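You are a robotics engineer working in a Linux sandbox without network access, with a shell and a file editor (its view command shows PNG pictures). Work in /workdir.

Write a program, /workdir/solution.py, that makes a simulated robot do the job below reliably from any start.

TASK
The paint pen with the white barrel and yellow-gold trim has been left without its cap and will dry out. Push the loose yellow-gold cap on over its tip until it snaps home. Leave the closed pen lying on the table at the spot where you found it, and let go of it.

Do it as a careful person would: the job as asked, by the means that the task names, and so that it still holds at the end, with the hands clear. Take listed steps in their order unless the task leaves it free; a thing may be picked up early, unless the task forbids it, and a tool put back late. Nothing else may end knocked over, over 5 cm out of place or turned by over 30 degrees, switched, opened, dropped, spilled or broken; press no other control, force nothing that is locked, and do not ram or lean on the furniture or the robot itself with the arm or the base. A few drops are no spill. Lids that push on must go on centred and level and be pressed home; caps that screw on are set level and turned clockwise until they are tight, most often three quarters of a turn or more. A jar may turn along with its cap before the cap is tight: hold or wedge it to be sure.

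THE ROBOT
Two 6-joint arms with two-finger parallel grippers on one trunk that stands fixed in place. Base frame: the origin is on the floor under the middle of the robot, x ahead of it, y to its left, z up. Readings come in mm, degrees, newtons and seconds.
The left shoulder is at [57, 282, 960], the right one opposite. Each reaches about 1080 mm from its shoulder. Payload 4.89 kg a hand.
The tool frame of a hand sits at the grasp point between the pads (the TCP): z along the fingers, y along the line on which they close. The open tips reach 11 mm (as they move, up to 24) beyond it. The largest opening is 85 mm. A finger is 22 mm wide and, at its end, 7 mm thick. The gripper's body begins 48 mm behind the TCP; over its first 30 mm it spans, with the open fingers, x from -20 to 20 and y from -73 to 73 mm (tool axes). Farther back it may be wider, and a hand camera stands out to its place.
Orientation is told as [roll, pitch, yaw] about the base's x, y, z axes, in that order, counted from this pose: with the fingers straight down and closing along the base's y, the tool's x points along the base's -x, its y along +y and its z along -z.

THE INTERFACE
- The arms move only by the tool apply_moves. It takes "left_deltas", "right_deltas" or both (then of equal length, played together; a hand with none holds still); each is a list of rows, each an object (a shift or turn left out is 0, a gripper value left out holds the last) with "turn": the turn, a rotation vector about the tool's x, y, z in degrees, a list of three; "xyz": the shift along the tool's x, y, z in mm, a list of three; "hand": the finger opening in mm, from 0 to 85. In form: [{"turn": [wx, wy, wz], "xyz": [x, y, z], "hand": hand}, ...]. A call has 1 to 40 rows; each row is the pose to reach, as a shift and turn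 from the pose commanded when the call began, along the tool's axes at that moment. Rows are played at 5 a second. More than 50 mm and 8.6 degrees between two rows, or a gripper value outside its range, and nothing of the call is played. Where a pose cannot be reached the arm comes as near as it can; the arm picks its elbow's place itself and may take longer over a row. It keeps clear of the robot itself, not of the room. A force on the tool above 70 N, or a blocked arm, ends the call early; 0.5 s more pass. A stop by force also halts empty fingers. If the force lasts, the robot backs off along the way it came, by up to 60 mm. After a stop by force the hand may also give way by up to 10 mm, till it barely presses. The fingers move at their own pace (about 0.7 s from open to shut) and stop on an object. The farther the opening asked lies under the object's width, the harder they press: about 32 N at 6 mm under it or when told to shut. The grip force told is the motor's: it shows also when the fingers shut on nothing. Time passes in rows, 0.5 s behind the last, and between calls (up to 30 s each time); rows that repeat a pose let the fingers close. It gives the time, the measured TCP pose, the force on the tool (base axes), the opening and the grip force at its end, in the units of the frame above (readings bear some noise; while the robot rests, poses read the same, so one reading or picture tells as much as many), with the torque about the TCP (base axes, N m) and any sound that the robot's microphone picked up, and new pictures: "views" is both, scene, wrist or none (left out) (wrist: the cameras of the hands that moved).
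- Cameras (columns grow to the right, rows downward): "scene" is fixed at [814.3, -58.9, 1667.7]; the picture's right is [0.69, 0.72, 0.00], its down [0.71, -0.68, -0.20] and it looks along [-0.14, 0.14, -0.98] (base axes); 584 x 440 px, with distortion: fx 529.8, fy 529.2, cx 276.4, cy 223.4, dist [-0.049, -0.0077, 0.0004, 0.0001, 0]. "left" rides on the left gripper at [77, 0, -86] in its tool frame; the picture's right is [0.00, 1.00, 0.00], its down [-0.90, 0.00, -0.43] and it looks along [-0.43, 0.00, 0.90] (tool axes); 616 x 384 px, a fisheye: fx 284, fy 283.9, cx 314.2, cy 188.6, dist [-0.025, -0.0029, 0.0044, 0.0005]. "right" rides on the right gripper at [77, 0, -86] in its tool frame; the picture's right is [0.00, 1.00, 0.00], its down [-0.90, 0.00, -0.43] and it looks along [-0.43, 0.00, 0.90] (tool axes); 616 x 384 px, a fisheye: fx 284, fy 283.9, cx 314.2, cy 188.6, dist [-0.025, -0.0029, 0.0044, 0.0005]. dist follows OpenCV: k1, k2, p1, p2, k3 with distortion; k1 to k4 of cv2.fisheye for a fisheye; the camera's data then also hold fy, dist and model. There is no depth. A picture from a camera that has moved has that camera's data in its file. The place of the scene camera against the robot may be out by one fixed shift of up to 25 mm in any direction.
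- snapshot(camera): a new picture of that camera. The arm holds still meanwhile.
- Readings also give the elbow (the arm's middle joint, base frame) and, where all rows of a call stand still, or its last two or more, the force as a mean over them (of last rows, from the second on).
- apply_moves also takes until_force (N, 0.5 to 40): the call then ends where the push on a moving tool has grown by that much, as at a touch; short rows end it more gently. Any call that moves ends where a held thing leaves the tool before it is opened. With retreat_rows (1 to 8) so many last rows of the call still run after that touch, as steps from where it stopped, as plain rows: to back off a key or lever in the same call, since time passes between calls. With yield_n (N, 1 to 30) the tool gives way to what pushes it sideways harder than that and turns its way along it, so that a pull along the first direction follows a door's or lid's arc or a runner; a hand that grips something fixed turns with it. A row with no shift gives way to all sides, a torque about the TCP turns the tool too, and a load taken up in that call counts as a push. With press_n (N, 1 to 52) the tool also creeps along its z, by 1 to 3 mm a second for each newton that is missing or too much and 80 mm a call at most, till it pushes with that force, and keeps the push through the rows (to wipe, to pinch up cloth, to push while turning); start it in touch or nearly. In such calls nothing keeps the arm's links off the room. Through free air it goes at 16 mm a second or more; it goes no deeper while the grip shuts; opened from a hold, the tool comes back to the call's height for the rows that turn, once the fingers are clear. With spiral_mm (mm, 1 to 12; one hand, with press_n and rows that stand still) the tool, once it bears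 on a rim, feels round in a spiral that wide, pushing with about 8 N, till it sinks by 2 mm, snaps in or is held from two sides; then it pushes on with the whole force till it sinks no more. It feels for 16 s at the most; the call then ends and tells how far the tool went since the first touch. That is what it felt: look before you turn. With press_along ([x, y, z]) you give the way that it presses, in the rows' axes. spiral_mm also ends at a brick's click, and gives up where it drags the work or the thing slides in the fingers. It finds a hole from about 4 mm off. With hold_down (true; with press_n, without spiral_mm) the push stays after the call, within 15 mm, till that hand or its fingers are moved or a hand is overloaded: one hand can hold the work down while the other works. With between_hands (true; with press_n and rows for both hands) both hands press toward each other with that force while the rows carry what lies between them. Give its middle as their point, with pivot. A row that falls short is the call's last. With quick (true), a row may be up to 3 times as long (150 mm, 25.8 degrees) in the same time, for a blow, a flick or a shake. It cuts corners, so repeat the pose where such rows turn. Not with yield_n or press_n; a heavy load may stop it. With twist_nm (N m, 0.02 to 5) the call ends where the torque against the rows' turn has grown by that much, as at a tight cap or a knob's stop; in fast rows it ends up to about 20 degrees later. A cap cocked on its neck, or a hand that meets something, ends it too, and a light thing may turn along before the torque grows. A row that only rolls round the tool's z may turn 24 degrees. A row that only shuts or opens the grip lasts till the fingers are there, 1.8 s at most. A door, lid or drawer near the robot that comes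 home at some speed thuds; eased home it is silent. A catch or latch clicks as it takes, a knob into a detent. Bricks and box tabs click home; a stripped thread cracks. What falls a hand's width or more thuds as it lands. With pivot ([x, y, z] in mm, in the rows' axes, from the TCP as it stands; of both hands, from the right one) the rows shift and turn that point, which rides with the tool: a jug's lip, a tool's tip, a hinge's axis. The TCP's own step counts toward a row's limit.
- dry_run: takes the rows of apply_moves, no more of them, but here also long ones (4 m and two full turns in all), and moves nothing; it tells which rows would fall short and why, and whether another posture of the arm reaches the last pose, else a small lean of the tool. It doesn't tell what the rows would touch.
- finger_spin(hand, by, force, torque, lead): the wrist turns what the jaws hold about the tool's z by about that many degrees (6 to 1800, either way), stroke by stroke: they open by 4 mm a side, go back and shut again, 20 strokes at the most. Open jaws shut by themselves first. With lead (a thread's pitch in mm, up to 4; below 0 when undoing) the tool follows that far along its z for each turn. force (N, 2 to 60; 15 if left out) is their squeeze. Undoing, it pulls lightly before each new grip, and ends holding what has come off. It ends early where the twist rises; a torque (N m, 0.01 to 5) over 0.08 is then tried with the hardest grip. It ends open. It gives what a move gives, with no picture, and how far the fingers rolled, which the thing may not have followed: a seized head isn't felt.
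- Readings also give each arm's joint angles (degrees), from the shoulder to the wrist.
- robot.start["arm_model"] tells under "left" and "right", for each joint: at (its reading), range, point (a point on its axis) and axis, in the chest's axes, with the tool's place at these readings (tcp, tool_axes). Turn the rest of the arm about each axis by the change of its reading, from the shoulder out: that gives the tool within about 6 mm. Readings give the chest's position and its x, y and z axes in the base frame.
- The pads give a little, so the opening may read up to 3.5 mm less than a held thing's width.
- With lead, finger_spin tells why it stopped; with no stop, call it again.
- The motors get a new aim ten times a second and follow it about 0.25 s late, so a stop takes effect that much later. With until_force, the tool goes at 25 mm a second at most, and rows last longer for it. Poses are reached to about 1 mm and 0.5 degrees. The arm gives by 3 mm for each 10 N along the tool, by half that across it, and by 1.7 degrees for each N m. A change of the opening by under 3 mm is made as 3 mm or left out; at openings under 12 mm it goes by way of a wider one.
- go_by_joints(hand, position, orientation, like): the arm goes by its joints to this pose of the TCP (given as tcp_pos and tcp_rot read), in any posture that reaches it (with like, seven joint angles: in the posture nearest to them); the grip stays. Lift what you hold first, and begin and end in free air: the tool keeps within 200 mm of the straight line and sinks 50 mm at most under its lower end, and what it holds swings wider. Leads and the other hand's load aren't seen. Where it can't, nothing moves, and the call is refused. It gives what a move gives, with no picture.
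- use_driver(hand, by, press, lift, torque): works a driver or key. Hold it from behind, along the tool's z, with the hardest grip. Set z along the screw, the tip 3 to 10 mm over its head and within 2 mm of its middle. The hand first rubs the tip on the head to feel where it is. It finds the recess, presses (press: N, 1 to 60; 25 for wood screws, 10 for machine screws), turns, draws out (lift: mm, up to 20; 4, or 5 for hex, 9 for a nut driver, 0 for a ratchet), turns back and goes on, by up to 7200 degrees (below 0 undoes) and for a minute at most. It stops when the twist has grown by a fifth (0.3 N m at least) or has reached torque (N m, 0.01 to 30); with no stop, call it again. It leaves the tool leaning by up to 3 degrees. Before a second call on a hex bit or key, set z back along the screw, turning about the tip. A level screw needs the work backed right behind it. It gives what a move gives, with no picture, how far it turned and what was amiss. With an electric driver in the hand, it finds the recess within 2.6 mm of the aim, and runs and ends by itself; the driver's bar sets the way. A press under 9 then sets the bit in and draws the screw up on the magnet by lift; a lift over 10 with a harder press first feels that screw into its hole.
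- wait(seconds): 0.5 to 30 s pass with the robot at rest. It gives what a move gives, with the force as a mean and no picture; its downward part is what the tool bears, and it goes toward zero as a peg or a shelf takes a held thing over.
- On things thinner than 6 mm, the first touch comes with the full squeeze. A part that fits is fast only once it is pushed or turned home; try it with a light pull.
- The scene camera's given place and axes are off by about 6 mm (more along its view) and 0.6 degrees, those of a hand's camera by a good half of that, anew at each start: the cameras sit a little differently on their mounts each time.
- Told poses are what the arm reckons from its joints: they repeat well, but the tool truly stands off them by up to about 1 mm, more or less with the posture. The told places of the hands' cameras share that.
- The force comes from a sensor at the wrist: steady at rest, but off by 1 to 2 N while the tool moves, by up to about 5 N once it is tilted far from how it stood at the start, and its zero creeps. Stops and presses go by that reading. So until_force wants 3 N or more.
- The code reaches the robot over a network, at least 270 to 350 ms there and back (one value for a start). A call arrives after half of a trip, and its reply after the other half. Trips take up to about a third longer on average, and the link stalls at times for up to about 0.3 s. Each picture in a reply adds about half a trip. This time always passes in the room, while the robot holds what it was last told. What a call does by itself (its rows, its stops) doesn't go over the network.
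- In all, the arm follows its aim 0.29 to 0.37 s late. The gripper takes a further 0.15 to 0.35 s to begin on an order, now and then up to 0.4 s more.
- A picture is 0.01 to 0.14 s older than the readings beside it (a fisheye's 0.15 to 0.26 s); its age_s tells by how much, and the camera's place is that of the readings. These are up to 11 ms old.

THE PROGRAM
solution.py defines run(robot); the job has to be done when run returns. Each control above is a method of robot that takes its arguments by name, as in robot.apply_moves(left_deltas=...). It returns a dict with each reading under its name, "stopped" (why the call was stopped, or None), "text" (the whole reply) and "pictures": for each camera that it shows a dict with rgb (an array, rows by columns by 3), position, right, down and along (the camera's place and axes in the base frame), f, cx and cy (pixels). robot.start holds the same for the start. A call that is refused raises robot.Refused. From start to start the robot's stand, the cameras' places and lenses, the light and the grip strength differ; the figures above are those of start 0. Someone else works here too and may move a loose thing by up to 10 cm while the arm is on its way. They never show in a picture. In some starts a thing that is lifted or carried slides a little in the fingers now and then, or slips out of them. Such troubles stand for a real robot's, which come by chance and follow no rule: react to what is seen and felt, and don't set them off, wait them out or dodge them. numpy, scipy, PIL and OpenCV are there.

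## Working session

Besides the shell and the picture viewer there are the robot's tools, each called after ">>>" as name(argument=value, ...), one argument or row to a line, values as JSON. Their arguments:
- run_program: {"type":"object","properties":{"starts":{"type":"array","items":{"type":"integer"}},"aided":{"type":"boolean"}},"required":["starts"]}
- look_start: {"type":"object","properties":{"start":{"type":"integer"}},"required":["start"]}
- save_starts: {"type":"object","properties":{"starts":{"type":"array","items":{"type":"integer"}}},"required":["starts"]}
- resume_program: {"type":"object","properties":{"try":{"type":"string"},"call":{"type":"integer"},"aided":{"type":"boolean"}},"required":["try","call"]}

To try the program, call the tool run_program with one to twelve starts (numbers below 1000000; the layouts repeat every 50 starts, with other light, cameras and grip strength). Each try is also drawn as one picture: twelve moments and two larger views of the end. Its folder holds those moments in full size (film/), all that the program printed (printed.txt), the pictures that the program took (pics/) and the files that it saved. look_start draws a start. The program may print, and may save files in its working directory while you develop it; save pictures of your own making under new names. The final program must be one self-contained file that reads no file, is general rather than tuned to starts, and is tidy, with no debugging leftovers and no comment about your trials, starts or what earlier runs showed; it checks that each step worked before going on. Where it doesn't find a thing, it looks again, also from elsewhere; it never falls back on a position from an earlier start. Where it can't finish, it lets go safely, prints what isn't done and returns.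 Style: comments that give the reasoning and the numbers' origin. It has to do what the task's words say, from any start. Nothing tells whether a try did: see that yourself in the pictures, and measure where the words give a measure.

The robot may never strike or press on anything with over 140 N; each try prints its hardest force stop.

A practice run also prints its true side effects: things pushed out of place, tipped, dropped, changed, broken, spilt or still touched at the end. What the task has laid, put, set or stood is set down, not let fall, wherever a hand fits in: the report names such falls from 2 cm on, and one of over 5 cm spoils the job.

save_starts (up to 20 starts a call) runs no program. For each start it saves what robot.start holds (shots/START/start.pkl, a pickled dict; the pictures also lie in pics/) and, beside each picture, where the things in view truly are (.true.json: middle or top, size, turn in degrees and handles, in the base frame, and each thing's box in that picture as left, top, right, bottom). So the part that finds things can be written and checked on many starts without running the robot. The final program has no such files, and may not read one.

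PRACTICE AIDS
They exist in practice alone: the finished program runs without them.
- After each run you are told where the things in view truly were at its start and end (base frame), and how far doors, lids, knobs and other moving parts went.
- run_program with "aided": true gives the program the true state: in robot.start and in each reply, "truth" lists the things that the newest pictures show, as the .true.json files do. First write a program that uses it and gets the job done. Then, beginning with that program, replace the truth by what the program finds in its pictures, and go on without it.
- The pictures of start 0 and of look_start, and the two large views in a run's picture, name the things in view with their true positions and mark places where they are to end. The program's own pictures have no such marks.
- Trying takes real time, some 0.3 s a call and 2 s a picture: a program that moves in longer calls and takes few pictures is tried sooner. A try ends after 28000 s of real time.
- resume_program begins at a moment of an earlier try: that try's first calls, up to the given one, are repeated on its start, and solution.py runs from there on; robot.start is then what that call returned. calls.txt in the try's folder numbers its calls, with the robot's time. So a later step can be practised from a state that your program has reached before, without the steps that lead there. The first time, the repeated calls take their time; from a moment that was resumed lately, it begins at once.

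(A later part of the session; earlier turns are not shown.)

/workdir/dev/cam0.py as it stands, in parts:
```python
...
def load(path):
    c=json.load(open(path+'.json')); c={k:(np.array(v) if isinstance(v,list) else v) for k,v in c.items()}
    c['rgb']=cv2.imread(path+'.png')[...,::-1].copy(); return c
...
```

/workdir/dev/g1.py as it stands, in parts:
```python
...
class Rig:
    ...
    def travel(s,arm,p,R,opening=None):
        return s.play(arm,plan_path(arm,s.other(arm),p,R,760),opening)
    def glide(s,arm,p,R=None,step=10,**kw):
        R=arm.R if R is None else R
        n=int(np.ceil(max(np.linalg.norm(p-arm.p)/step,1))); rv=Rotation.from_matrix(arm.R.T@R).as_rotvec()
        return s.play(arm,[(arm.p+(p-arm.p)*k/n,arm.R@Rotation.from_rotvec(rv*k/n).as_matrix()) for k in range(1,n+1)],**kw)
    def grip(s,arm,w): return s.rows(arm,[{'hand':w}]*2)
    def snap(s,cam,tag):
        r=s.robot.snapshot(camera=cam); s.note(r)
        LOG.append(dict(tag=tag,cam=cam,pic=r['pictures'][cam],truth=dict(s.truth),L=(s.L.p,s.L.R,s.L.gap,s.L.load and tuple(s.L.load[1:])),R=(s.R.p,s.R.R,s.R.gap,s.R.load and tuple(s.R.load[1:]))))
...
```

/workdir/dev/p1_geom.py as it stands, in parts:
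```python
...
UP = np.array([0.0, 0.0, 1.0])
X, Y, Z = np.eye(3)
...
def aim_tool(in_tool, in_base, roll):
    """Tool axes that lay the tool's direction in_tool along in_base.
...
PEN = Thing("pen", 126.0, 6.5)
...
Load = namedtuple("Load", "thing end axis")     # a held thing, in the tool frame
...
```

View /workdir/runs/008_start11/film.png

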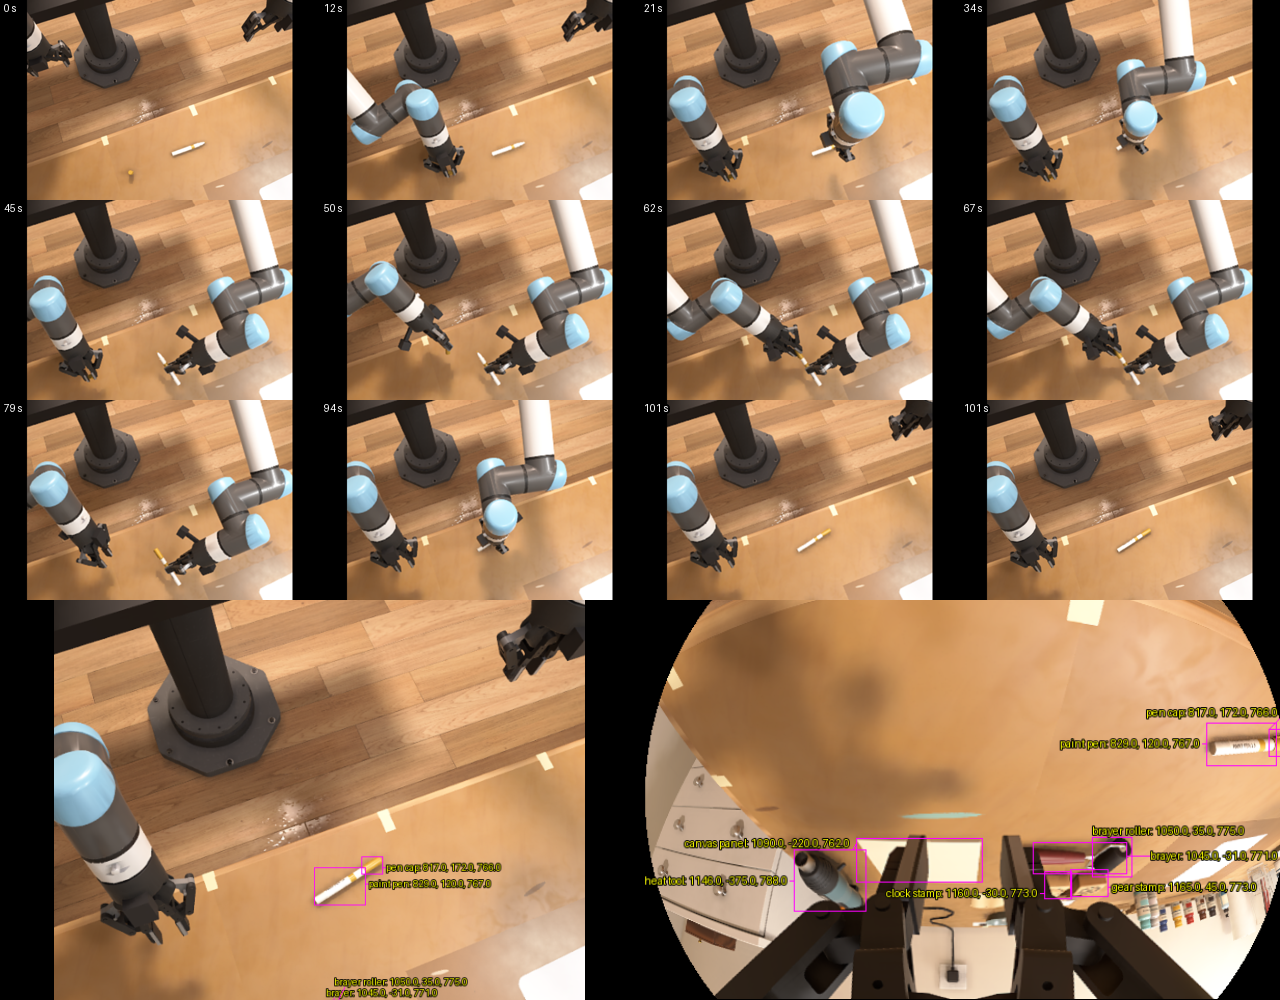

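```bash
cd /workdir; ls; ls dev runs; cat dev/p1_geom.py
```

```text
dev
mont.py
pics
runs
shots
solution.py
start0
tab.py
dev:
cam0.py
e1.py
e2.py
e3.py
e4.py
g1.py
kin0.py
lib0.py
mm.py
p1_geom.py
p2_plan.py
t1.py
t2.py
t3.py
t4.py
t5.py
t6.py
t7.py

runs:
003_start0
004_start0
005_start0
006_start0
007_start1
007_start2
007_start3
007_start4
008_start10
008_start11
008_start12
008_start13
008_start14
008_start15
008_start16
008_start5
008_start6
008_start7
008_start8
008_start9
import itertools
from collections import namedtuple

import cv2
import numpy as np
from scipy.spatial.transform import Rotation

# ---------------------------------------------------------------- geometry

UP = np.array([0.0, 0.0, 1.0])
X, Y, Z = np.eye(3)
FINGERS_DOWN = np.diag([-1.0, 1.0, -1.0])   # the tool's axes at roll = pitch = yaw = 0


class Setback(Exception):
    """A step did not work out; the job can go on from what is now in the hands."""


class GiveUp(Exception):
    """The job cannot be finished."""


def unit(v):
    v = np.asarray(v, float)
    return v / (np.linalg.norm(v, axis=-1, keepdims=True) + 1e-12)


def dot(a, b):
    return np.sum(a * b, axis=-1, keepdims=True)


def flat(v):
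    """The level direction under v."""
    return unit(v * [1.0, 1.0, 0.0])


def turn(axis, degrees):
    """Rotation matrices about axis; axis and degrees may be stacks."""
    vector = unit(axis) * np.radians(np.asarray(degrees, float))[..., None]
    return Rotation.from_rotvec(vector.reshape(-1, 3)).as_matrix().reshape(vector.shape + (3,))


def apply(R, v):
    """R times v, for stacks of either."""
    return np.einsum("...ij,...j->...i", R, v)


def angle_between(a, b):
    return np.degrees(np.arccos(np.clip(dot(unit(a), unit(b))[..., 0], -1, 1)))


def frame(z, towards_x):
    """Axes (as columns) with the given z, and x as near to towards_x as can be."""
    z = unit(z)
    x = unit(towards_x - z * dot(z, towards_x))
    return np.stack([x, np.cross(z, x), np.broadcast_to(z, x.shape)], axis=-1)


def grid(*values):
    """Every combination of the values, as one array for each."""
    return np.array(list(itertools.product(*values)), float).T


def aim_tool(in_tool, in_base, roll):
    """Tool axes that lay the tool's direction in_tool along in_base.

    At roll 0 the fingers point as steeply down as that allows (or ahead, if in_base is plumb);
    roll turns them about in_base.
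    """
    fingers = apply(turn(in_base, roll), 1e-4 * X - UP)
    return frame(in_base, fingers) @ np.swapaxes(frame(in_tool, Z), -1, -2)


# ---------------------------------------------------------------- pen and cap

# Sizes in mm, measured in close-up pictures. "end" is the end that joins the other part (the
# nib's point, the middle of the cap's mouth) and "axis" points out of it, so that the parts are
# lined up when their axes are opposite.
Thing = namedtuple("Thing", "name length radius")
PEN = Thing("pen", 126.0, 6.5)
CAP = Thing("cap", 35.0, 7.0)
SEAT = 28.0             # from the nib's point to the shoulder that the cap's mouth comes up to
Place = namedtuple("Place", "end axis")
Load = namedtuple("Load", "thing end axis")     # a held thing, in the tool frame


def middle(thing, place):
    return place.end - place.axis * thing.length / 2


def stands(place):
    return abs(place.axis[2]) > 0.7


# ---------------------------------------------------------------- the arms

# Link sizes in mm, read off robot.start["arm_model"]; the arms are mirror images.
UPPER_ARM, FOREARM, WRIST_ASIDE, WRIST_AHEAD, TOOL_LENGTH = 425.0, 392.0, 134.0, 100.0, 242.0
# The joints' ranges, less a margin. The stretched elbow (0) and the folded wrist (0 and 180)
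# are singular, so they get a wider one.
JOINT_LOW = np.array([-160.0, -85.0, 9.0, -55.0, 18.0, -171.0])
JOINT_HIGH = np.array([160.0, 105.0, 155.0, 262.0, 162.0, 171.0])

FINGER_TIP = 24.0       # the nearly shut tips stand this far beyond the TCP
FINGER_HALF_WIDTH = 11.0
FINGER_THICKNESS = 7.0
LENS = np.array([77.0, 0.0, -86.0])
# Balls (x, y, z, radius in the tool frame) that cover the hand as the cameras show it: fingers,
# their links, the body, the camera with its bracket, and the box opposite the camera.
HAND_BALLS = np.array([
    [0, 11, 12, 13], [0, -11, 12, 13], [0, 14, -8, 15], [0, -14, -8, 15],
    [0, 28, -25, 19], [0, -28, -25, 19], [0, 45, -48, 17], [0, -45, -48, 17],
    [0, 58, -70, 17], [0, -58, -70, 17], [0, 0, -72, 32], [0, 0, -105, 43],
    [0, 0, -145, 44], [0, 0, -190, 46], [0, 0, -250, 62],
    [84, 0, -100, 27], [55, 0, -118, 16], [-44, 0, -102, 28]], float)
FINGER_BALLS = 4        # the first so many may come down to the table


def tip_depth(R, opening):
    """How far the lowest corner of the fingertips lies under the TCP."""
    return (FINGER_HALF_WIDTH * np.abs(R[..., 2, 0]) - FINGER_TIP * R[..., 2, 2]
            + (opening / 2 + FINGER_THICKNESS) * np.abs(R[..., 2, 1]))


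def least_gap(a, b):
    """The least distance between two sets of balls, each (middles, radii)."""
    distance = np.linalg.norm(a[0][..., :, None, :] - b[0][..., None, :, :], axis=-1)
    return np.min(distance - a[1][:, None] - b[1], axis=(-2, -1))


class Arm:
    """One arm: its latest readings, what it holds, and a model of it for planning.

    The model's methods take stacks of tool poses (p, R).
    """

    def __init__(self, name, readings):
        self.name = name
        self.side = 1.0 if name == "right" else -1.0
        self.shoulder = np.array([60.0, -420.0 * self.side, 960.0])   # where axes 1 and 2 cross
        self.load = None
        self.read(readings)
        self.home = (self.p, self.R)

    def read(self, readings):
        self.p = np.array(readings[self.name + "_tcp_pos"], float)
        angles = readings[self.name + "_tcp_rot"]
        self.R = Rotation.from_euler("xyz", angles, degrees=True).as_matrix() @ FINGERS_DOWN
        self.force = np.array(readings.get(self.name + "_mean force",
                                           readings[self.name + "_wrist_force"]), float)
        self.gap = readings[self.name + "_finger_gap"]

    def hold(self, thing, place):
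        self.load = Load(thing, self.R.T @ (place.end - self.p), self.R.T @ place.axis)

    def held_place(self):
        return Place(self.p + self.R @ self.load.end, self.R @ self.load.axis)

    def joints(self, p, R):
        """The six joint angles, elbow up as at the start; NaN where the pose is out of reach."""
        wrist = p - TOOL_LENGTH * R[..., 2] - self.shoulder
        radius = np.maximum(np.hypot(wrist[..., 0], wrist[..., 1]), WRIST_ASIDE + 1)
        swing = (np.arctan2(wrist[..., 1], wrist[..., 0])
                 - np.arcsin(self.side * WRIST_ASIDE / radius))
        # What is left of the tool's turn after the swing splits into the three wrist joints.
        M = turn(UP, -np.degrees(swing)) @ R @ FINGERS_DOWN
        pitch = np.arctan2(M[..., 0, 2], M[..., 2, 2])
        tilt = np.arcsin(np.clip(-M[..., 1, 2], -1, 1))
        spin = np.arctan2(M[..., 1, 0], M[..., 1, 1])
        ahead = np.sqrt(radius ** 2 - WRIST_ASIDE ** 2) - WRIST_AHEAD * np.cos(pitch)
        above = wrist[..., 2] + WRIST_AHEAD * np.sin(pitch)
        cos = (ahead ** 2 + above ** 2 - UPPER_ARM ** 2 - FOREARM ** 2) / (2 * UPPER_ARM * FOREARM)
        elbow = np.where(np.abs(cos) < 1, np.arccos(np.clip(cos, -1, 1)), np.nan)
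        lift = np.arctan2(ahead, above) - np.arctan2(FOREARM * np.sin(elbow),
                                                     UPPER_ARM + FOREARM * np.cos(elbow))
        return np.degrees(np.stack([self.side * swing, lift, elbow, lift + elbow - pitch,
                                    np.pi / 2 - self.side * tilt, -self.side * spin], axis=-1))

    def tool_axes(self, q):
        return (turn(Z, self.side * q[..., 0]) @ turn(Y, q[..., 1] + q[..., 2] - q[..., 3])
                @ turn(X, self.side * (90 - q[..., 4])) @ turn(Z, -self.side * q[..., 5])
                @ FINGERS_DOWN)

    def strain(self, p, R):
        """0 well inside the joints' ranges, rising over their last 20 degrees, infinite beyond."""
        q = self.joints(p, R)
        room = np.minimum(q - JOINT_LOW, JOINT_HIGH - q)
        cost = np.sum(np.clip(1 - room / 20, 0, 1) ** 2, axis=-1)
        return np.where(np.all(room > 0, axis=-1), cost, np.inf)

    def balls(self, p, R, with_load=False):
        """Middles and radii of the balls that cover hand, wrist and forearm."""
        q = np.nan_to_num(self.joints(p, R))
        swing = turn(UP, self.side * q[..., 0])
        bend = (p - TOOL_LENGTH * R[..., 2]
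                - WRIST_AHEAD * apply(swing @ turn(Y, q[..., 1] + q[..., 2] - q[..., 3]), X))
        wrist = bend - self.side * WRIST_ASIDE * swing[..., 1]
        forearm = apply(swing @ turn(Y, q[..., 1] + q[..., 2]), Z)
        links = [bend, (bend + wrist) / 2, wrist] + [wrist - d * forearm for d in (90, 180, 270)]
        hand = HAND_BALLS
        if with_load and self.load:
            thing, end, axis = self.load
            hand = np.vstack([hand] + [[*(end - back * axis), thing.radius]
                                       for back in np.linspace(0, thing.length, 7)])
        middles = p[..., None, :] + apply(R[..., None, :, :], hand[:, :3])
        return (np.concatenate([middles, np.stack(links, axis=-2)], axis=-2),
                np.concatenate([hand[:, 3], np.full(len(links), 60.0)]))

    def lowest(self, p, R, with_load=False):
        """The z of the arm's lowest point, the fingers left out."""
        middles, radii = self.balls(p, R, with_load)
        return np.min((middles[..., 2] - radii)[..., FINGER_BALLS:], axis=-1)
```

```bash
cd /workdir; cat dev/p2_plan.py; cat dev/g1.py
```

```text
# ---------------------------------------------------------------- planning

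Grasp = namedtuple("Grasp", "p R cost fit_to_join")
PEN_PINCH = 66.0        # behind the nib: about the pen's middle, and the band stays in sight
CAP_PINCH = 26.0        # behind the mouth: about 12 mm of the cap stay in sight
STANDING_DEPTH = 14.0   # a standing cap is held this far beyond the TCP, well inside the pads


def plan_grasp(arm, thing, place, table):
    """The best grasp that the arm reaches, or None.

    The fingers close across the thing. "lean" is the angle from the fingers' direction to the
    thing's axis, towards the hand camera; "roll" turns the hand about the thing's axis. The
    things lie near the end of the arms' reach, so the hand often has to lean outward.
    """
    if stands(place):
        lean, roll = grid(range(20, 61, 5), range(-60, 61, 10))
        cost = np.abs(lean - 35) / 30 + np.abs(roll) / 120
        fit = np.ones(len(lean), bool)
    else:
        lean, roll = grid([*range(45, 140, 5), *range(-135, -40, 15)], np.arange(-40, 41, 2.5))
        # Rolled, one fingertip meets the table early and the grip gets shallow (by 1 mm for
        # each 4 degrees), so that counts more than leaning along the thing.
        fit = (np.abs(roll) <= 15) & (lean >= 55) & (lean <= 115)
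        cost = (roll / 10) ** 2 + ((np.abs(lean) - 90) / 22) ** 2 + 5 * ~fit
    in_tool = apply(turn(Y, lean), Z)
    R = aim_tool(in_tool, np.broadcast_to(place.axis, in_tool.shape), roll)
    pinch = place.end - place.axis * (PEN_PINCH if thing is PEN else CAP_PINCH)
    if stands(place):
        depth = np.full(len(lean), STANDING_DEPTH)
    else:
        depth = (table + 0.7 + tip_depth(R, 2 * thing.radius) - pinch[2]) / -R[:, 2, 2]
    p = pinch - depth[:, None] * R[..., 2]
    cost = cost + 2 * np.maximum(arm.strain(p, R), arm.strain(p + 25 * UP, R))
    cost[arm.lowest(p, R) < table + 4] = np.inf
    best = np.argmin(cost)
    return Grasp(p[best], R[best], cost[best], fit[best]) if np.isfinite(cost[best]) else None


def plan_join(pen_arm, cap_arm, work_spot):
    """Where and how to hold the parts for joining: (nib, pen's axis, pen hand's R, cap hand's R).

    It is done low over the table, so that a part that slips out stays on it. The hands are rolled
    against each other about the pen, so that their cameras see the joint from two sides and
    against the plain table top.
    """
    heading, rise, height, nearer = grid(range(-180, 180, 15), (-15, 0, 15), (70, 100), (0, 25, 50))
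    axis = apply(turn(UP, heading) @ turn(Y, -rise), X)[:, None]
    nib = (work_spot + height[:, None] * UP - nearer[:, None] * X)[:, None] + SEAT * axis
    rolls = np.arange(-90.0, 91.0, 15.0)

    def rate(arm, direction, stations):
        R = aim_tool(arm.load.axis, direction + np.zeros((len(rolls), 3)), rolls)
        p = nib - apply(R, arm.load.end)
        sight = nib - p - apply(R, LENS)
        cost = (2 * np.max([arm.strain(p + d * axis, R) for d in stations], axis=0)
                + np.clip(angle_between(sight, -UP) - 35, 0, None) / 15
                + np.nansum(np.abs(arm.joints(p, R) - arm.joints(arm.p, arm.R)), axis=-1) / 600)
        cost[arm.lowest(p, R, with_load=True) < work_spot[2] + 25] = np.inf
        return p, R, cost, np.cross(sight, axis)

    # The stations along the pen cover the approach, and the way that both arms give in the push.
    pen_p, pen_R, pen_cost, pen_plane = rate(pen_arm, axis, (10, -20))
    cap_p, cap_R, cap_cost, cap_plane = rate(cap_arm, -axis, (45, -SEAT - 40))
    crossing = angle_between(pen_plane[:, :, None], cap_plane[:, None, :])
    cost = (pen_cost[:, :, None] + cap_cost[:, None, :]
            + np.clip(np.abs(crossing - 90) - 15, 0, None) / 10
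            + (np.abs(rise) / 60 + height / 100 + nearer / 100)[:, None, None])
    cost[np.abs(crossing - 90) > 45] = np.inf
    k, i, j = np.unravel_index(np.argsort(cost, axis=None)[:1500], cost.shape)
    seated = cap_arm.balls(cap_p[k, j] - (SEAT + 8) * axis[k, 0], cap_R[k, j])
    good = np.isfinite(cost[k, i, j])
    good &= least_gap(pen_arm.balls(pen_p[k, i], pen_R[k, i]), seated) > 10
    if not good.any():
        return None
    k, i, j = k[good][0], i[good][0], j[good][0]
    return nib[k, 0], axis[k, 0], pen_R[k, i], cap_R[k, j]


def plan_path(arm, other, p, R, table):
    """Poses from where the arm is to (p, R), clear of the table and the other arm, or None.

    The tool turns as it would with evenly moving joints, which is the way round that the wrist's
    range allows. The TCP goes straight, or bowed upward, backward or outward if it must.
    """
    q_from, q_to = arm.joints(arm.p, arm.R), arm.joints(p, R)
    if np.isnan(q_from + q_to).any():
        return None
    swept = Rotation.from_matrix(arm.tool_axes(np.linspace(q_from, q_to, 21)))
    degrees = np.degrees(np.max((swept[:-1].inv() * swept[1:]).magnitude())) * 20
    obstacle = other.balls(other.p, other.R, with_load=True)
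    for up, back, out in sorted(itertools.product((0, 40, 110), (0, 30, 80, 180), (0, 80, 200)),
                                key=sum):
        length = np.linalg.norm(p - arm.p) + 2 * np.linalg.norm([up, back, out])
        # Eased at both ends, the fastest row is 1.5 times the mean: 39 mm or 7.5 degrees.
        t = np.linspace(0, 1, 2 + int(max(length / 26, degrees / 5)))[:, None]
        t = t * t * (3 - 2 * t)
        ps = (arm.p + t * (p - arm.p)
              + np.sin(np.pi * t) * (up * UP - back * X - out * arm.side * Y))
        Rs = arm.tool_axes(q_from + t * (q_to - q_from))
        height = np.minimum(arm.lowest(ps, Rs, with_load=True), ps[:, 2] - tip_depth(Rs, 30))
        gap = least_gap(arm.balls(ps, Rs, with_load=True), obstacle)
        # Either end may be closer to the table or the other arm than the way between should be.
        if (np.all(np.isfinite(arm.strain(ps[1:], Rs[1:])))
                and np.all(np.abs(np.diff(arm.joints(ps, Rs), axis=0)) < 25)
                and height.min() > min(table + 35, height[0] - 3, height[-1] - 3)
                and gap.min() > min(25, gap[0] - 3, max(gap[-1] - 3, 5))):
            return list(zip(ps[1:], Rs[1:]))
    return None


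import pickle
LOG=[]
def extra(r):
    return [l for l in r['text'].split('\n') if not any(k in l for k in ('joint','elbow','chest','tcp_','wrist_force','mean force','ft_torque','finger_gap','grip_force','time_s'))]
class Rig:
    def __init__(s, robot):
        s.robot=robot; s.L=Arm('left',robot.start); s.R=Arm('right',robot.start); s.truth={}; s.note(robot.start)
    def note(s,r):
        for t in r.get('truth',[]): s.truth[t['name']]=t
    def other(s,a): return s.R if a is s.L else s.L
    def rows(s,arm,rows,**kw):
        r=s.robot.apply_moves(**{arm.name+'_deltas':rows},**kw); s.L.read(r); s.R.read(r)
        if (r['stopped'] and 'as was asked' not in r['stopped']) or (extra(r) and not r['stopped']): print('   ',arm.name,r['time_s'],extra(r),arm.force,arm.gap)
        return r
    def play(s,arm,poses,opening=None,**kw):
        while poses:
            part,poses=poses[:22],poses[22:]
            rows=[dict(xyz=(arm.R.T@(p-arm.p)).tolist(),turn=Rotation.from_matrix(arm.R.T@R).as_rotvec(degrees=True).tolist(),**({} if opening is None else {'hand':opening})) for p,R in part]
            r=s.rows(arm,rows,**kw)
            if r['stopped']: break
        return r
    def travel(s,arm,p,R,opening=None):
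        return s.play(arm,plan_path(arm,s.other(arm),p,R,760),opening)
    def glide(s,arm,p,R=None,step=10,**kw):
        R=arm.R if R is None else R
        n=int(np.ceil(max(np.linalg.norm(p-arm.p)/step,1))); rv=Rotation.from_matrix(arm.R.T@R).as_rotvec()
        return s.play(arm,[(arm.p+(p-arm.p)*k/n,arm.R@Rotation.from_rotvec(rv*k/n).as_matrix()) for k in range(1,n+1)],**kw)
    def grip(s,arm,w): return s.rows(arm,[{'hand':w}]*2)
    def snap(s,cam,tag):
        r=s.robot.snapshot(camera=cam); s.note(r)
        LOG.append(dict(tag=tag,cam=cam,pic=r['pictures'][cam],truth=dict(s.truth),L=(s.L.p,s.L.R,s.L.gap,s.L.load and tuple(s.L.load[1:])),R=(s.R.p,s.R.R,s.R.gap,s.R.load and tuple(s.R.load[1:]))))
    def place(s,th):
        if th is PEN:
            t=s.truth['paint pen']; a=turn(UP,t['yaw'])@Y; c=np.array(t['centre']); c[2]=766.5; return Place(c+63*a,a)
        t=s.truth['pen cap']; c=np.array(t['centre']); c[2]=760; return Place(c,-UP)
def run(robot):
    np.set_printoptions(precision=1,suppress=True)
    try: go(robot)
    finally: pickle.dump(LOG,open('log.pkl','wb'))
def go(robot):
    s=Rig(robot); L,R=s.L,s.R
    if 'pen cap' not in s.truth: s.truth['pen cap']={'centre':np.array(s.truth['paint pen']['centre'])+[9,-212,11]}
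    work=(middle(PEN,s.place(PEN))+s.place(CAP).end)/2; work[2]=760
    for arm,th in ((R,CAP),(L,PEN)):
        for up in (130,60,25):
            pl=s.place(th); g=plan_grasp(arm,th,pl,760)
            if g is None: print('NO GRASP',th,pl); return
            p=g.p+up*(UP if th is PEN else -g.R[:,2])
            while not arm.strain(p,g.R)<1: p=p-5*X
            s.travel(arm,p,g.R,32); s.snap(arm.name,f'{th.name}{up}')
            if np.linalg.norm(s.place(th).end-pl.end)>2: print('MOVED',th.name,up,pl,s.place(th),s.truth['pen cap' if th is CAP else 'paint pen'])
        pl=s.place(th); g=plan_grasp(arm,th,pl,760)
        if np.linalg.norm(g.p-arm.p)>40: s.travel(arm,g.p+25*UP,g.R)
        if th is PEN:
            s.glide(arm,g.p+6*UP,g.R); s.snap(arm.name,'pen6'); s.grip(arm,18)
            s.glide(arm,g.p-5*UP,step=1,until_force=3)
            print('touch',round(arm.p[2]-tip_depth(arm.R,18),1))
            s.glide(arm,arm.p+0.8*UP); pass
        else:
            s.glide(arm,g.p,g.R); s.snap(arm.name,'cap0')
        s.grip(arm,0); arm.hold(th,pl); print('gap',arm.gap)
        s.glide(arm,arm.p+[-10,0,40]); s.snap(arm.name,th.name+'_lifted')
        if th is CAP: s.travel(arm,work+[-30,-220,85],arm.R)
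    nib,a,RP,RC=plan_join(L,R,work)
    s.travel(L,nib-RP@L.load.end,RP); s.travel(R,nib+45*a-RC@R.load.end,RC)
    s.glide(R,nib+10*a-RC@R.load.end,RC); s.snap('left','join10'); s.snap('right','join10')
    print('pen',middle(PEN,L.held_place()),s.truth['paint pen']['centre'],s.truth['paint pen']['tilt'],'cap',middle(CAP,R.held_place()),s.truth['pen cap']['centre'],s.truth['pen cap']['tilt'],a*100,L.gap,R.gap)
    if np.linalg.norm(middle(PEN,L.held_place())-s.truth['paint pen']['centre'])>4 or np.linalg.norm(middle(CAP,R.held_place())-s.truth['pen cap']['centre'])>4: print('OFF'); s.snap('scene','off'); return
    f0=R.force
    s.glide(R,R.p-45*a,step=3,until_force=6)
    print('depth',(L.held_place().end-R.held_place().end)@a,R.force-f0,(R.force-f0)@a)
    for k in range(10):
        r=s.rows(R,[{'xyz':(R.R.T@(-a*4)).tolist()}]*3)
        print('   ',round((L.held_place().end-R.held_place().end)@a,1),round((R.force-f0)@a,1),end=';')
        if r.get('heard'): break
    s.glide(R,R.p+a*((R.force-f0)@a)/1.15); print('relaxed',R.force-f0)
    s.snap('left','closed'); s.snap('right','closed')
    s.grip(R,32); R.load=None; s.glide(R,R.p-30*R.R[:,2]); s.snap('left','closed2'); s.snap('right','closed2')
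    s.travel(R,work+[-60,-220,120],FINGERS_DOWN@turn(Y,-30))
    s.travel(L,g.p+25*UP,g.R); s.glide(L,g.p-5*UP,step=2,until_force=4); print('down',L.p-g.p,L.force)
    s.grip(L,24); L.load=None; s.glide(L,L.p+[-10,0,50]); s.snap('left','laid50')
    s.travel(L,*L.home); s.snap('scene','end')
```

```bash
cd /workdir; cat runs/008_start11/calls.txt | cut -c1-160 | tail -20; cat runs/008_start11/printed.txt; ls runs/008_start11; cat dev/cam0.py; cat dev/mm.py
```

```text
34 60.5 s apply_moves
35 62.1 s apply_moves
36 63.6 s apply_moves
37 65.2 s apply_moves
38 66.6 s apply_moves
39 66.9 s snapshot
40 67.4 s snapshot
41 70.8 s apply_moves
42 72.5 s apply_moves
43 72.9 s snapshot
44 73.4 s snapshot
45 78.9 s apply_moves
46 82.5 s apply_moves
47 88.0 s apply_moves
48 91.7 s apply_moves
49 93.7 s apply_moves
50 95.9 s apply_moves
51 96.2 s snapshot
52 100.5 s apply_moves
53 100.9 s snapshot
gap 16.0
MOVED pen 25 Place(end=array([872.1, 226. , 766.5]), axis=array([0., 1., 0.])) Place(end=array([808.8, 180.4, 766.5]), axis=array([-0.2,  1. ,  0. ])) {'name': 'paint pen', 'centre': [823.0, 119.0, 766.0], 'size': [13.0, 13.0, 126.0], 'yaw': 13.0, 'tilt': 90, 'foot_top_z': [758.0, 774.0]}
touch 760.1
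gap 12.9
pen [908.3  65.6 822.2] [909.0, 65.0, 822.0] 75 cap [823.8  43.5 843.8] [825.0, 42.0, 844.0] 75 [-93.3 -25.   25.9] 12.9 16.0
depth 25.132593608969607 [-0.8  0.1  0.9] 0.9543473021050223
    25.3 6.5;    25.3 14.1;    right 65.2 ['heard: snap'] [-19.3  -3.3   5.3] 16.0
    26.5 19.0;relaxed [ 8.5  1.7 -1.2]
down [ 0.  -0.2  3.3] [ 0.4 -0.1  0.7]
calls.txt
film
film.png
log.pkl
pics
printed.txt
solution.py
import numpy as np, cv2, json
def load(path):
    c=json.load(open(path+'.json')); c={k:(np.array(v) if isinstance(v,list) else v) for k,v in c.items()}
    c['rgb']=cv2.imread(path+'.png')[...,::-1].copy(); return c
def project(c,P):
    d=np.asarray(P,float)-c['position']; x,y,z=d@c['right'],d@c['down'],d@c['along']; k=c['dist']
    if c['model']=='fisheye':
        r=np.hypot(x,y)+1e-9; t=np.arctan2(r,z); s=t*(1+k[0]*t**2+k[1]*t**4+k[2]*t**6+k[3]*t**8)/r; x,y=x*s,y*s
    else:
        x,y=x/z,y/z; r=x*x+y*y; s=1+k[0]*r+k[1]*r*r+k[4]*r**3
        x,y=x*s+2*k[2]*x*y+k[3]*(r+2*x*x),y*s+k[2]*(r+2*y*y)+2*k[3]*x*y
    return np.stack([c['f']*x+c['cx'],c['fy']*y+c['cy']],-1)
def ortho(c,o,u,v,nu,nv,s):
    a,b=np.meshgrid(np.arange(nu)*s,np.arange(nv)*s)
    uv=project(c,np.array(o)+a[...,None]*np.array(u)+b[...,None]*np.array(v)).astype('f4')
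    return cv2.remap(c['rgb'],uv[...,0],uv[...,1],cv2.INTER_CUBIC)
import cv2,sys,numpy as np
# usage: mm.py out cols scale file[:x0,y0,x1,y1] ...
out,cols,sc=sys.argv[1],int(sys.argv[2]),float(sys.argv[3]); ims=[]
for a in sys.argv[4:]:
    f,*c=a.split(':'); im=cv2.imread(f)
    if c: x0,y0,x1,y1=map(int,c[0].split(',')); im=im[y0:y1,x0:x1]
    im=cv2.resize(im,None,fx=sc,fy=sc,interpolation=cv2.INTER_CUBIC)
    cv2.putText(im,f.split('/')[-3][-12:]+'/'+f.split('/')[-1][:-4] if f.count('/')>1 else f,(4,14),0,0.45,(255,0,0),1); ims.append(im)
h=max(i.shape[0] for i in ims);w=max(i.shape[1] for i in ims)
ims=[cv2.copyMakeBorder(i,0,h-i.shape[0],0,w-i.shape[1],0) for i in ims]
while len(ims)%cols: ims.append(np.zeros_like(ims[0]))
cv2.imwrite(out,np.vstack([np.hstack(ims[i:i+cols]) for i in range(0,len(ims),cols)]))
```

View /workdir/runs/008_start11/film.png

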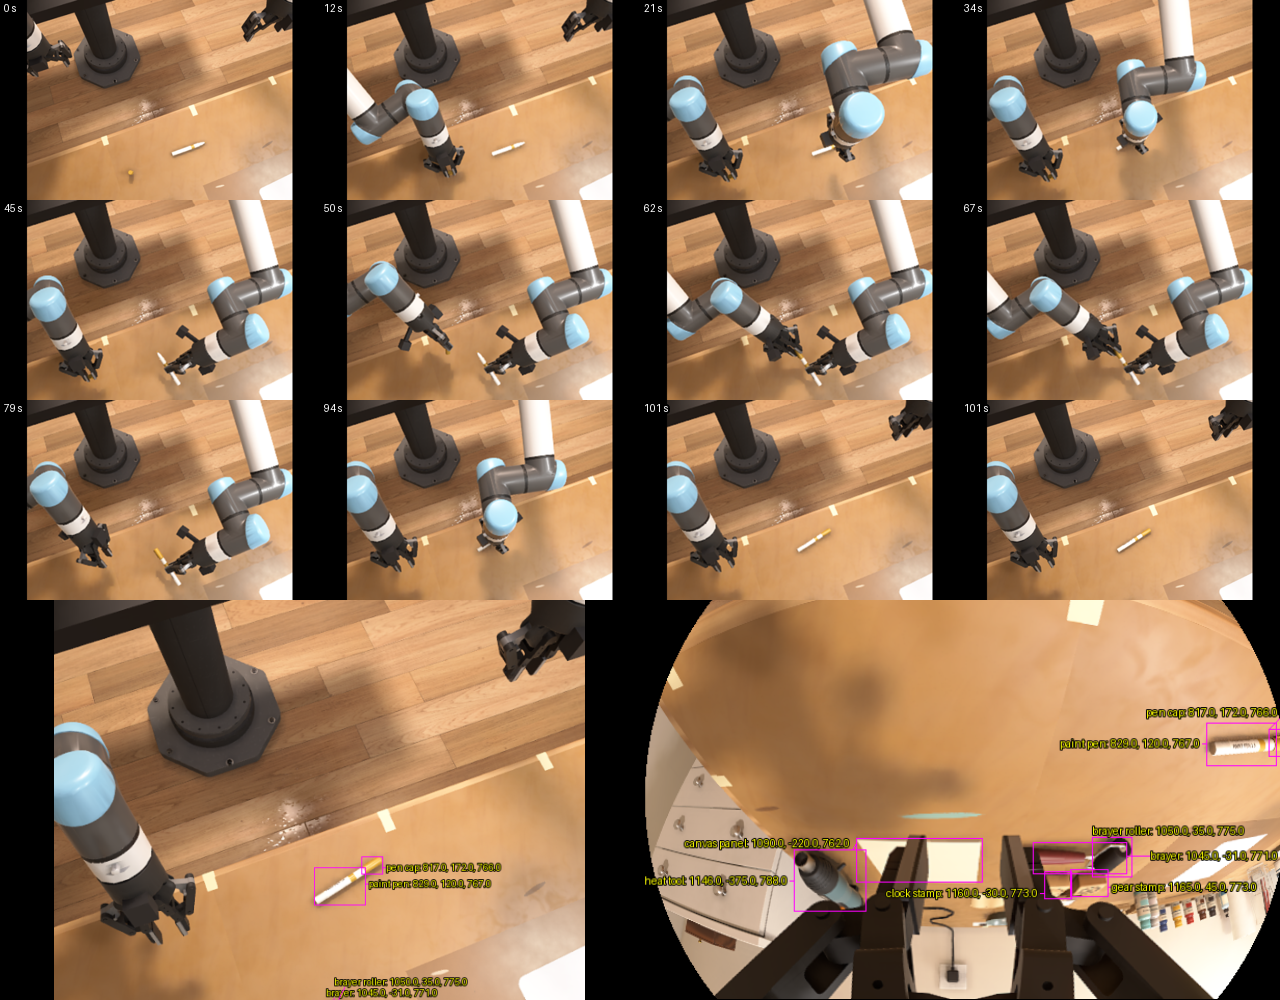

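```bash
cd /workdir/dev; python -c "
import pickle,numpy as np
np.set_printoptions(precision=3,suppress=True)
for e in pickle.load(open('../runs/008_start11/log.pkl','rb')):
    if e['tag'] in('pen_lifted','laid50'): print(e['tag'],e['L'],e['truth'].get('paint pen'))
"; ls ../runs/008_start11/film
```

```text
pen_lifted (array([813.3, 116. , 824.5]), array([[-0.227,  0.974, -0.002],
       [ 0.974,  0.227,  0.001],
       [ 0.002, -0.002, -1.   ]]), 12.9, (array([65.86 ,  0.508, 18.914]), array([1.   , 0.002, 0.002]))) {'name': 'paint pen', 'centre': [813.0, 119.0, 806.0], 'size': [13.0, 13.0, 126.0], 'yaw': 13.0, 'tilt': 90, 'foot_top_z': [797.0, 814.0]}
laid50 (array([813.9, 115.5, 838.2]), array([[-0.223,  0.975,  0.002],
       [ 0.975,  0.223, -0.001],
       [-0.002,  0.002, -1.   ]]), 24.1, None) {'name': 'paint pen', 'centre': [829.0, 120.0, 767.0], 'size': [13.0, 13.0, 126.0], 'yaw': -168.0, 'tilt': 90, 'foot_top_z': [758.0, 776.0]}
00_0s.png
01_12s.png
02_21s.png
03_34s.png
04_45s.png
05_50s.png
06_62s.png
07_67s.png
08_79s.png
09_94s.png
10_101s.png
11_101s.png
```

```bash
cd /workdir/dev; cat > e5.py <<'EOF'
def run(robot):
    np.set_printoptions(precision=1,suppress=True)
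    s=Rig(robot); L,R=s.L,s.R
    L.load=Load(PEN,np.array([65.86,0.5,18.9]),X.copy())
    Rg=aim_tool(X,Y,0.0)
    p=np.array([871,163+63,766.5])-Rg@L.load.end
    s.travel(L,p+25*UP,Rg); s.glide(L,p-5*UP,step=2,until_force=4); print('down',L.p-p,L.force)
    s.grip(L,24); L.load=None; s.glide(L,L.p+[-10,0,50]); s.snap('left','laid50')
    s.glide(L,L.p+[-60,50,100])
EOF
cat p1_geom.py p2_plan.py g1.py e5.py > ../solution.py
```

```text
(no output)
```

>>> resume_program(
  try="008_start11",
  call=46,
  aided=true,
)

```text
start 11: the program ran to its end; ended at 102 s after 7 calls; force stops 0; side effects: none; picture: runs/009_start11/film.png
truly, at the start (base frame, mm): paint pen middle [871.0, 163.0, 766.0], turned -1.0 degrees; pen cap middle [880.0, -49.0, 777.0], turned -90.0 degrees
truly, at the end (base frame, mm): paint pen middle [877.0, 164.0, 767.0], turned 179.0 degrees; pen cap middle [877.0, 217.0, 766.0], turned -1.0 degrees; brayer middle [1045.0, -31.0, 771.0], turned 86.0 degrees; canvas panel middle [1090.0, -220.0, 762.0], turned -90.0 degrees; brayer roller middle [1050.0, 35.0, 775.0], turned to 0.3 degrees (shut 0.0, open 360.0); clock stamp middle [1160.0, -30.0, 773.0], turned -97.0 degrees; heat tool middle [1146.0, -375.0, 788.0], turned -90.0 degrees; gear stamp middle [1165.0, 45.0, 773.0], turned -86.0 degrees
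truly, parts that move: brayer roller turns from 0 (shut) to 360 (open) degrees: 0.3 at the start, 0.3 to 0.3 on the way, 0.3 at the end; heat tool switch slides from 0 (shut) to 12 (open) mm: 0 at the start, 0 to 0 on the way, 0 at the end; sepia ink pad lid turns from 0 (shut) to 170 (open) degrees: -0 at the start, -0 to -0 on the way, -0 at the end
down [0.3 0.4 2.9] [ 0.2 -0.5  0.4]
```

```bash
cd /workdir/dev; cat > logs.py <<'EOF'
import pickle,glob,numpy as np,cv2
def logs():
    out={}
    for f in glob.glob('/workdir/runs/00[78]_start*/log.pkl'):
        out[int(f.split('start')[1].split('/')[0])]=pickle.load(open(f,'rb'))
    return dict(sorted(out.items()))
def sheet(ims,cols,out,labels=None,scale=1):
    r=[]
    for i,im in enumerate(ims):
        im=np.ascontiguousarray(im[...,::-1]) if im.ndim==3 else cv2.cvtColor(im,cv2.COLOR_GRAY2BGR)
        if scale!=1: im=cv2.resize(im,None,fx=scale,fy=scale,interpolation=cv2.INTER_CUBIC if scale>1 else cv2.INTER_AREA)
        im=im.copy()
        if labels: cv2.putText(im,str(labels[i]),(3,12),0,0.42,(255,0,0),1)
        r.append(im)
    h=max(i.shape[0] for i in r);w=max(i.shape[1] for i in r)
    r=[cv2.copyMakeBorder(i,0,h-i.shape[0],0,w-i.shape[1],0) for i in r]
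    while len(r)%cols: r.append(np.zeros_like(r[0]))
    cv2.imwrite(out,np.vstack([np.hstack(r[i:i+cols]) for i in range(0,len(r),cols)]))
EOF
python -c "
from logs import *
L=logs()
e=L[5][0]; print({k:(v if k!='rgb' else v.shape) for k,v in e['pic'].items()})
print([(x['tag'],x['cam']) for x in L[5]])
ims=[];lab=[]
for s in (2,5,9,14):
    for x in L[s]:
        if x['tag'] in('cap130','cap25','pen130'): ims.append(x['pic']['rgb']); lab.append((s,x['tag']))
sheet(ims,3,'/tmp/a.png',lab,0.8)
import pickle
st=pickle.load(open('/workdir/shots/3/start.pkl','rb')); print({k:(v if k!='rgb' else v.shape) for k,v in st['pictures']['scene'].items()})
"
```

```text
{'position': array([685.2, -98.8, 929.8]), 'right': array([-3.4e-03,  1.0e+00,  7.0e-04]), 'down': array([0.4929, 0.001 , 0.8701]), 'along': array([ 0.8701,  0.0033, -0.4929]), 'f': 284.0, 'cx': 314.2, 'cy': 188.6, 'fy': 283.9, 'dist': array([-0.025 , -0.0029,  0.0044,  0.0005]), 'model': 'fisheye', 'age_s': 0.237, 'rgb': (384, 616, 3)}
[('cap130', 'right'), ('cap60', 'right'), ('cap25', 'right'), ('cap0', 'right'), ('cap_lifted', 'right'), ('pen130', 'left'), ('pen60', 'left'), ('pen25', 'left'), ('pen6', 'left'), ('pen_lifted', 'left'), ('join10', 'left'), ('join10', 'right'), ('closed', 'left'), ('closed', 'right'), ('closed2', 'left'), ('closed2', 'right'), ('laid50', 'left'), ('end', 'scene')]
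{'position': array([ 894.7,   29.5, 1669.9]), 'right': array([0.1619, 0.9868, 0.    ]), 'down': array([ 0.9764, -0.1601, -0.1451]), 'along': array([-0.1432,  0.0235, -0.9894]), 'f': 589.1, 'cx': 276.4, 'cy': 223.4, 'fy': 588.5, 'dist': array([-0.049 , -0.0077,  0.0004,  0.0001,  0.    ]), 'model': 'radial', 'age_s': 0.091, 'rgb': (440, 584, 3)}
```

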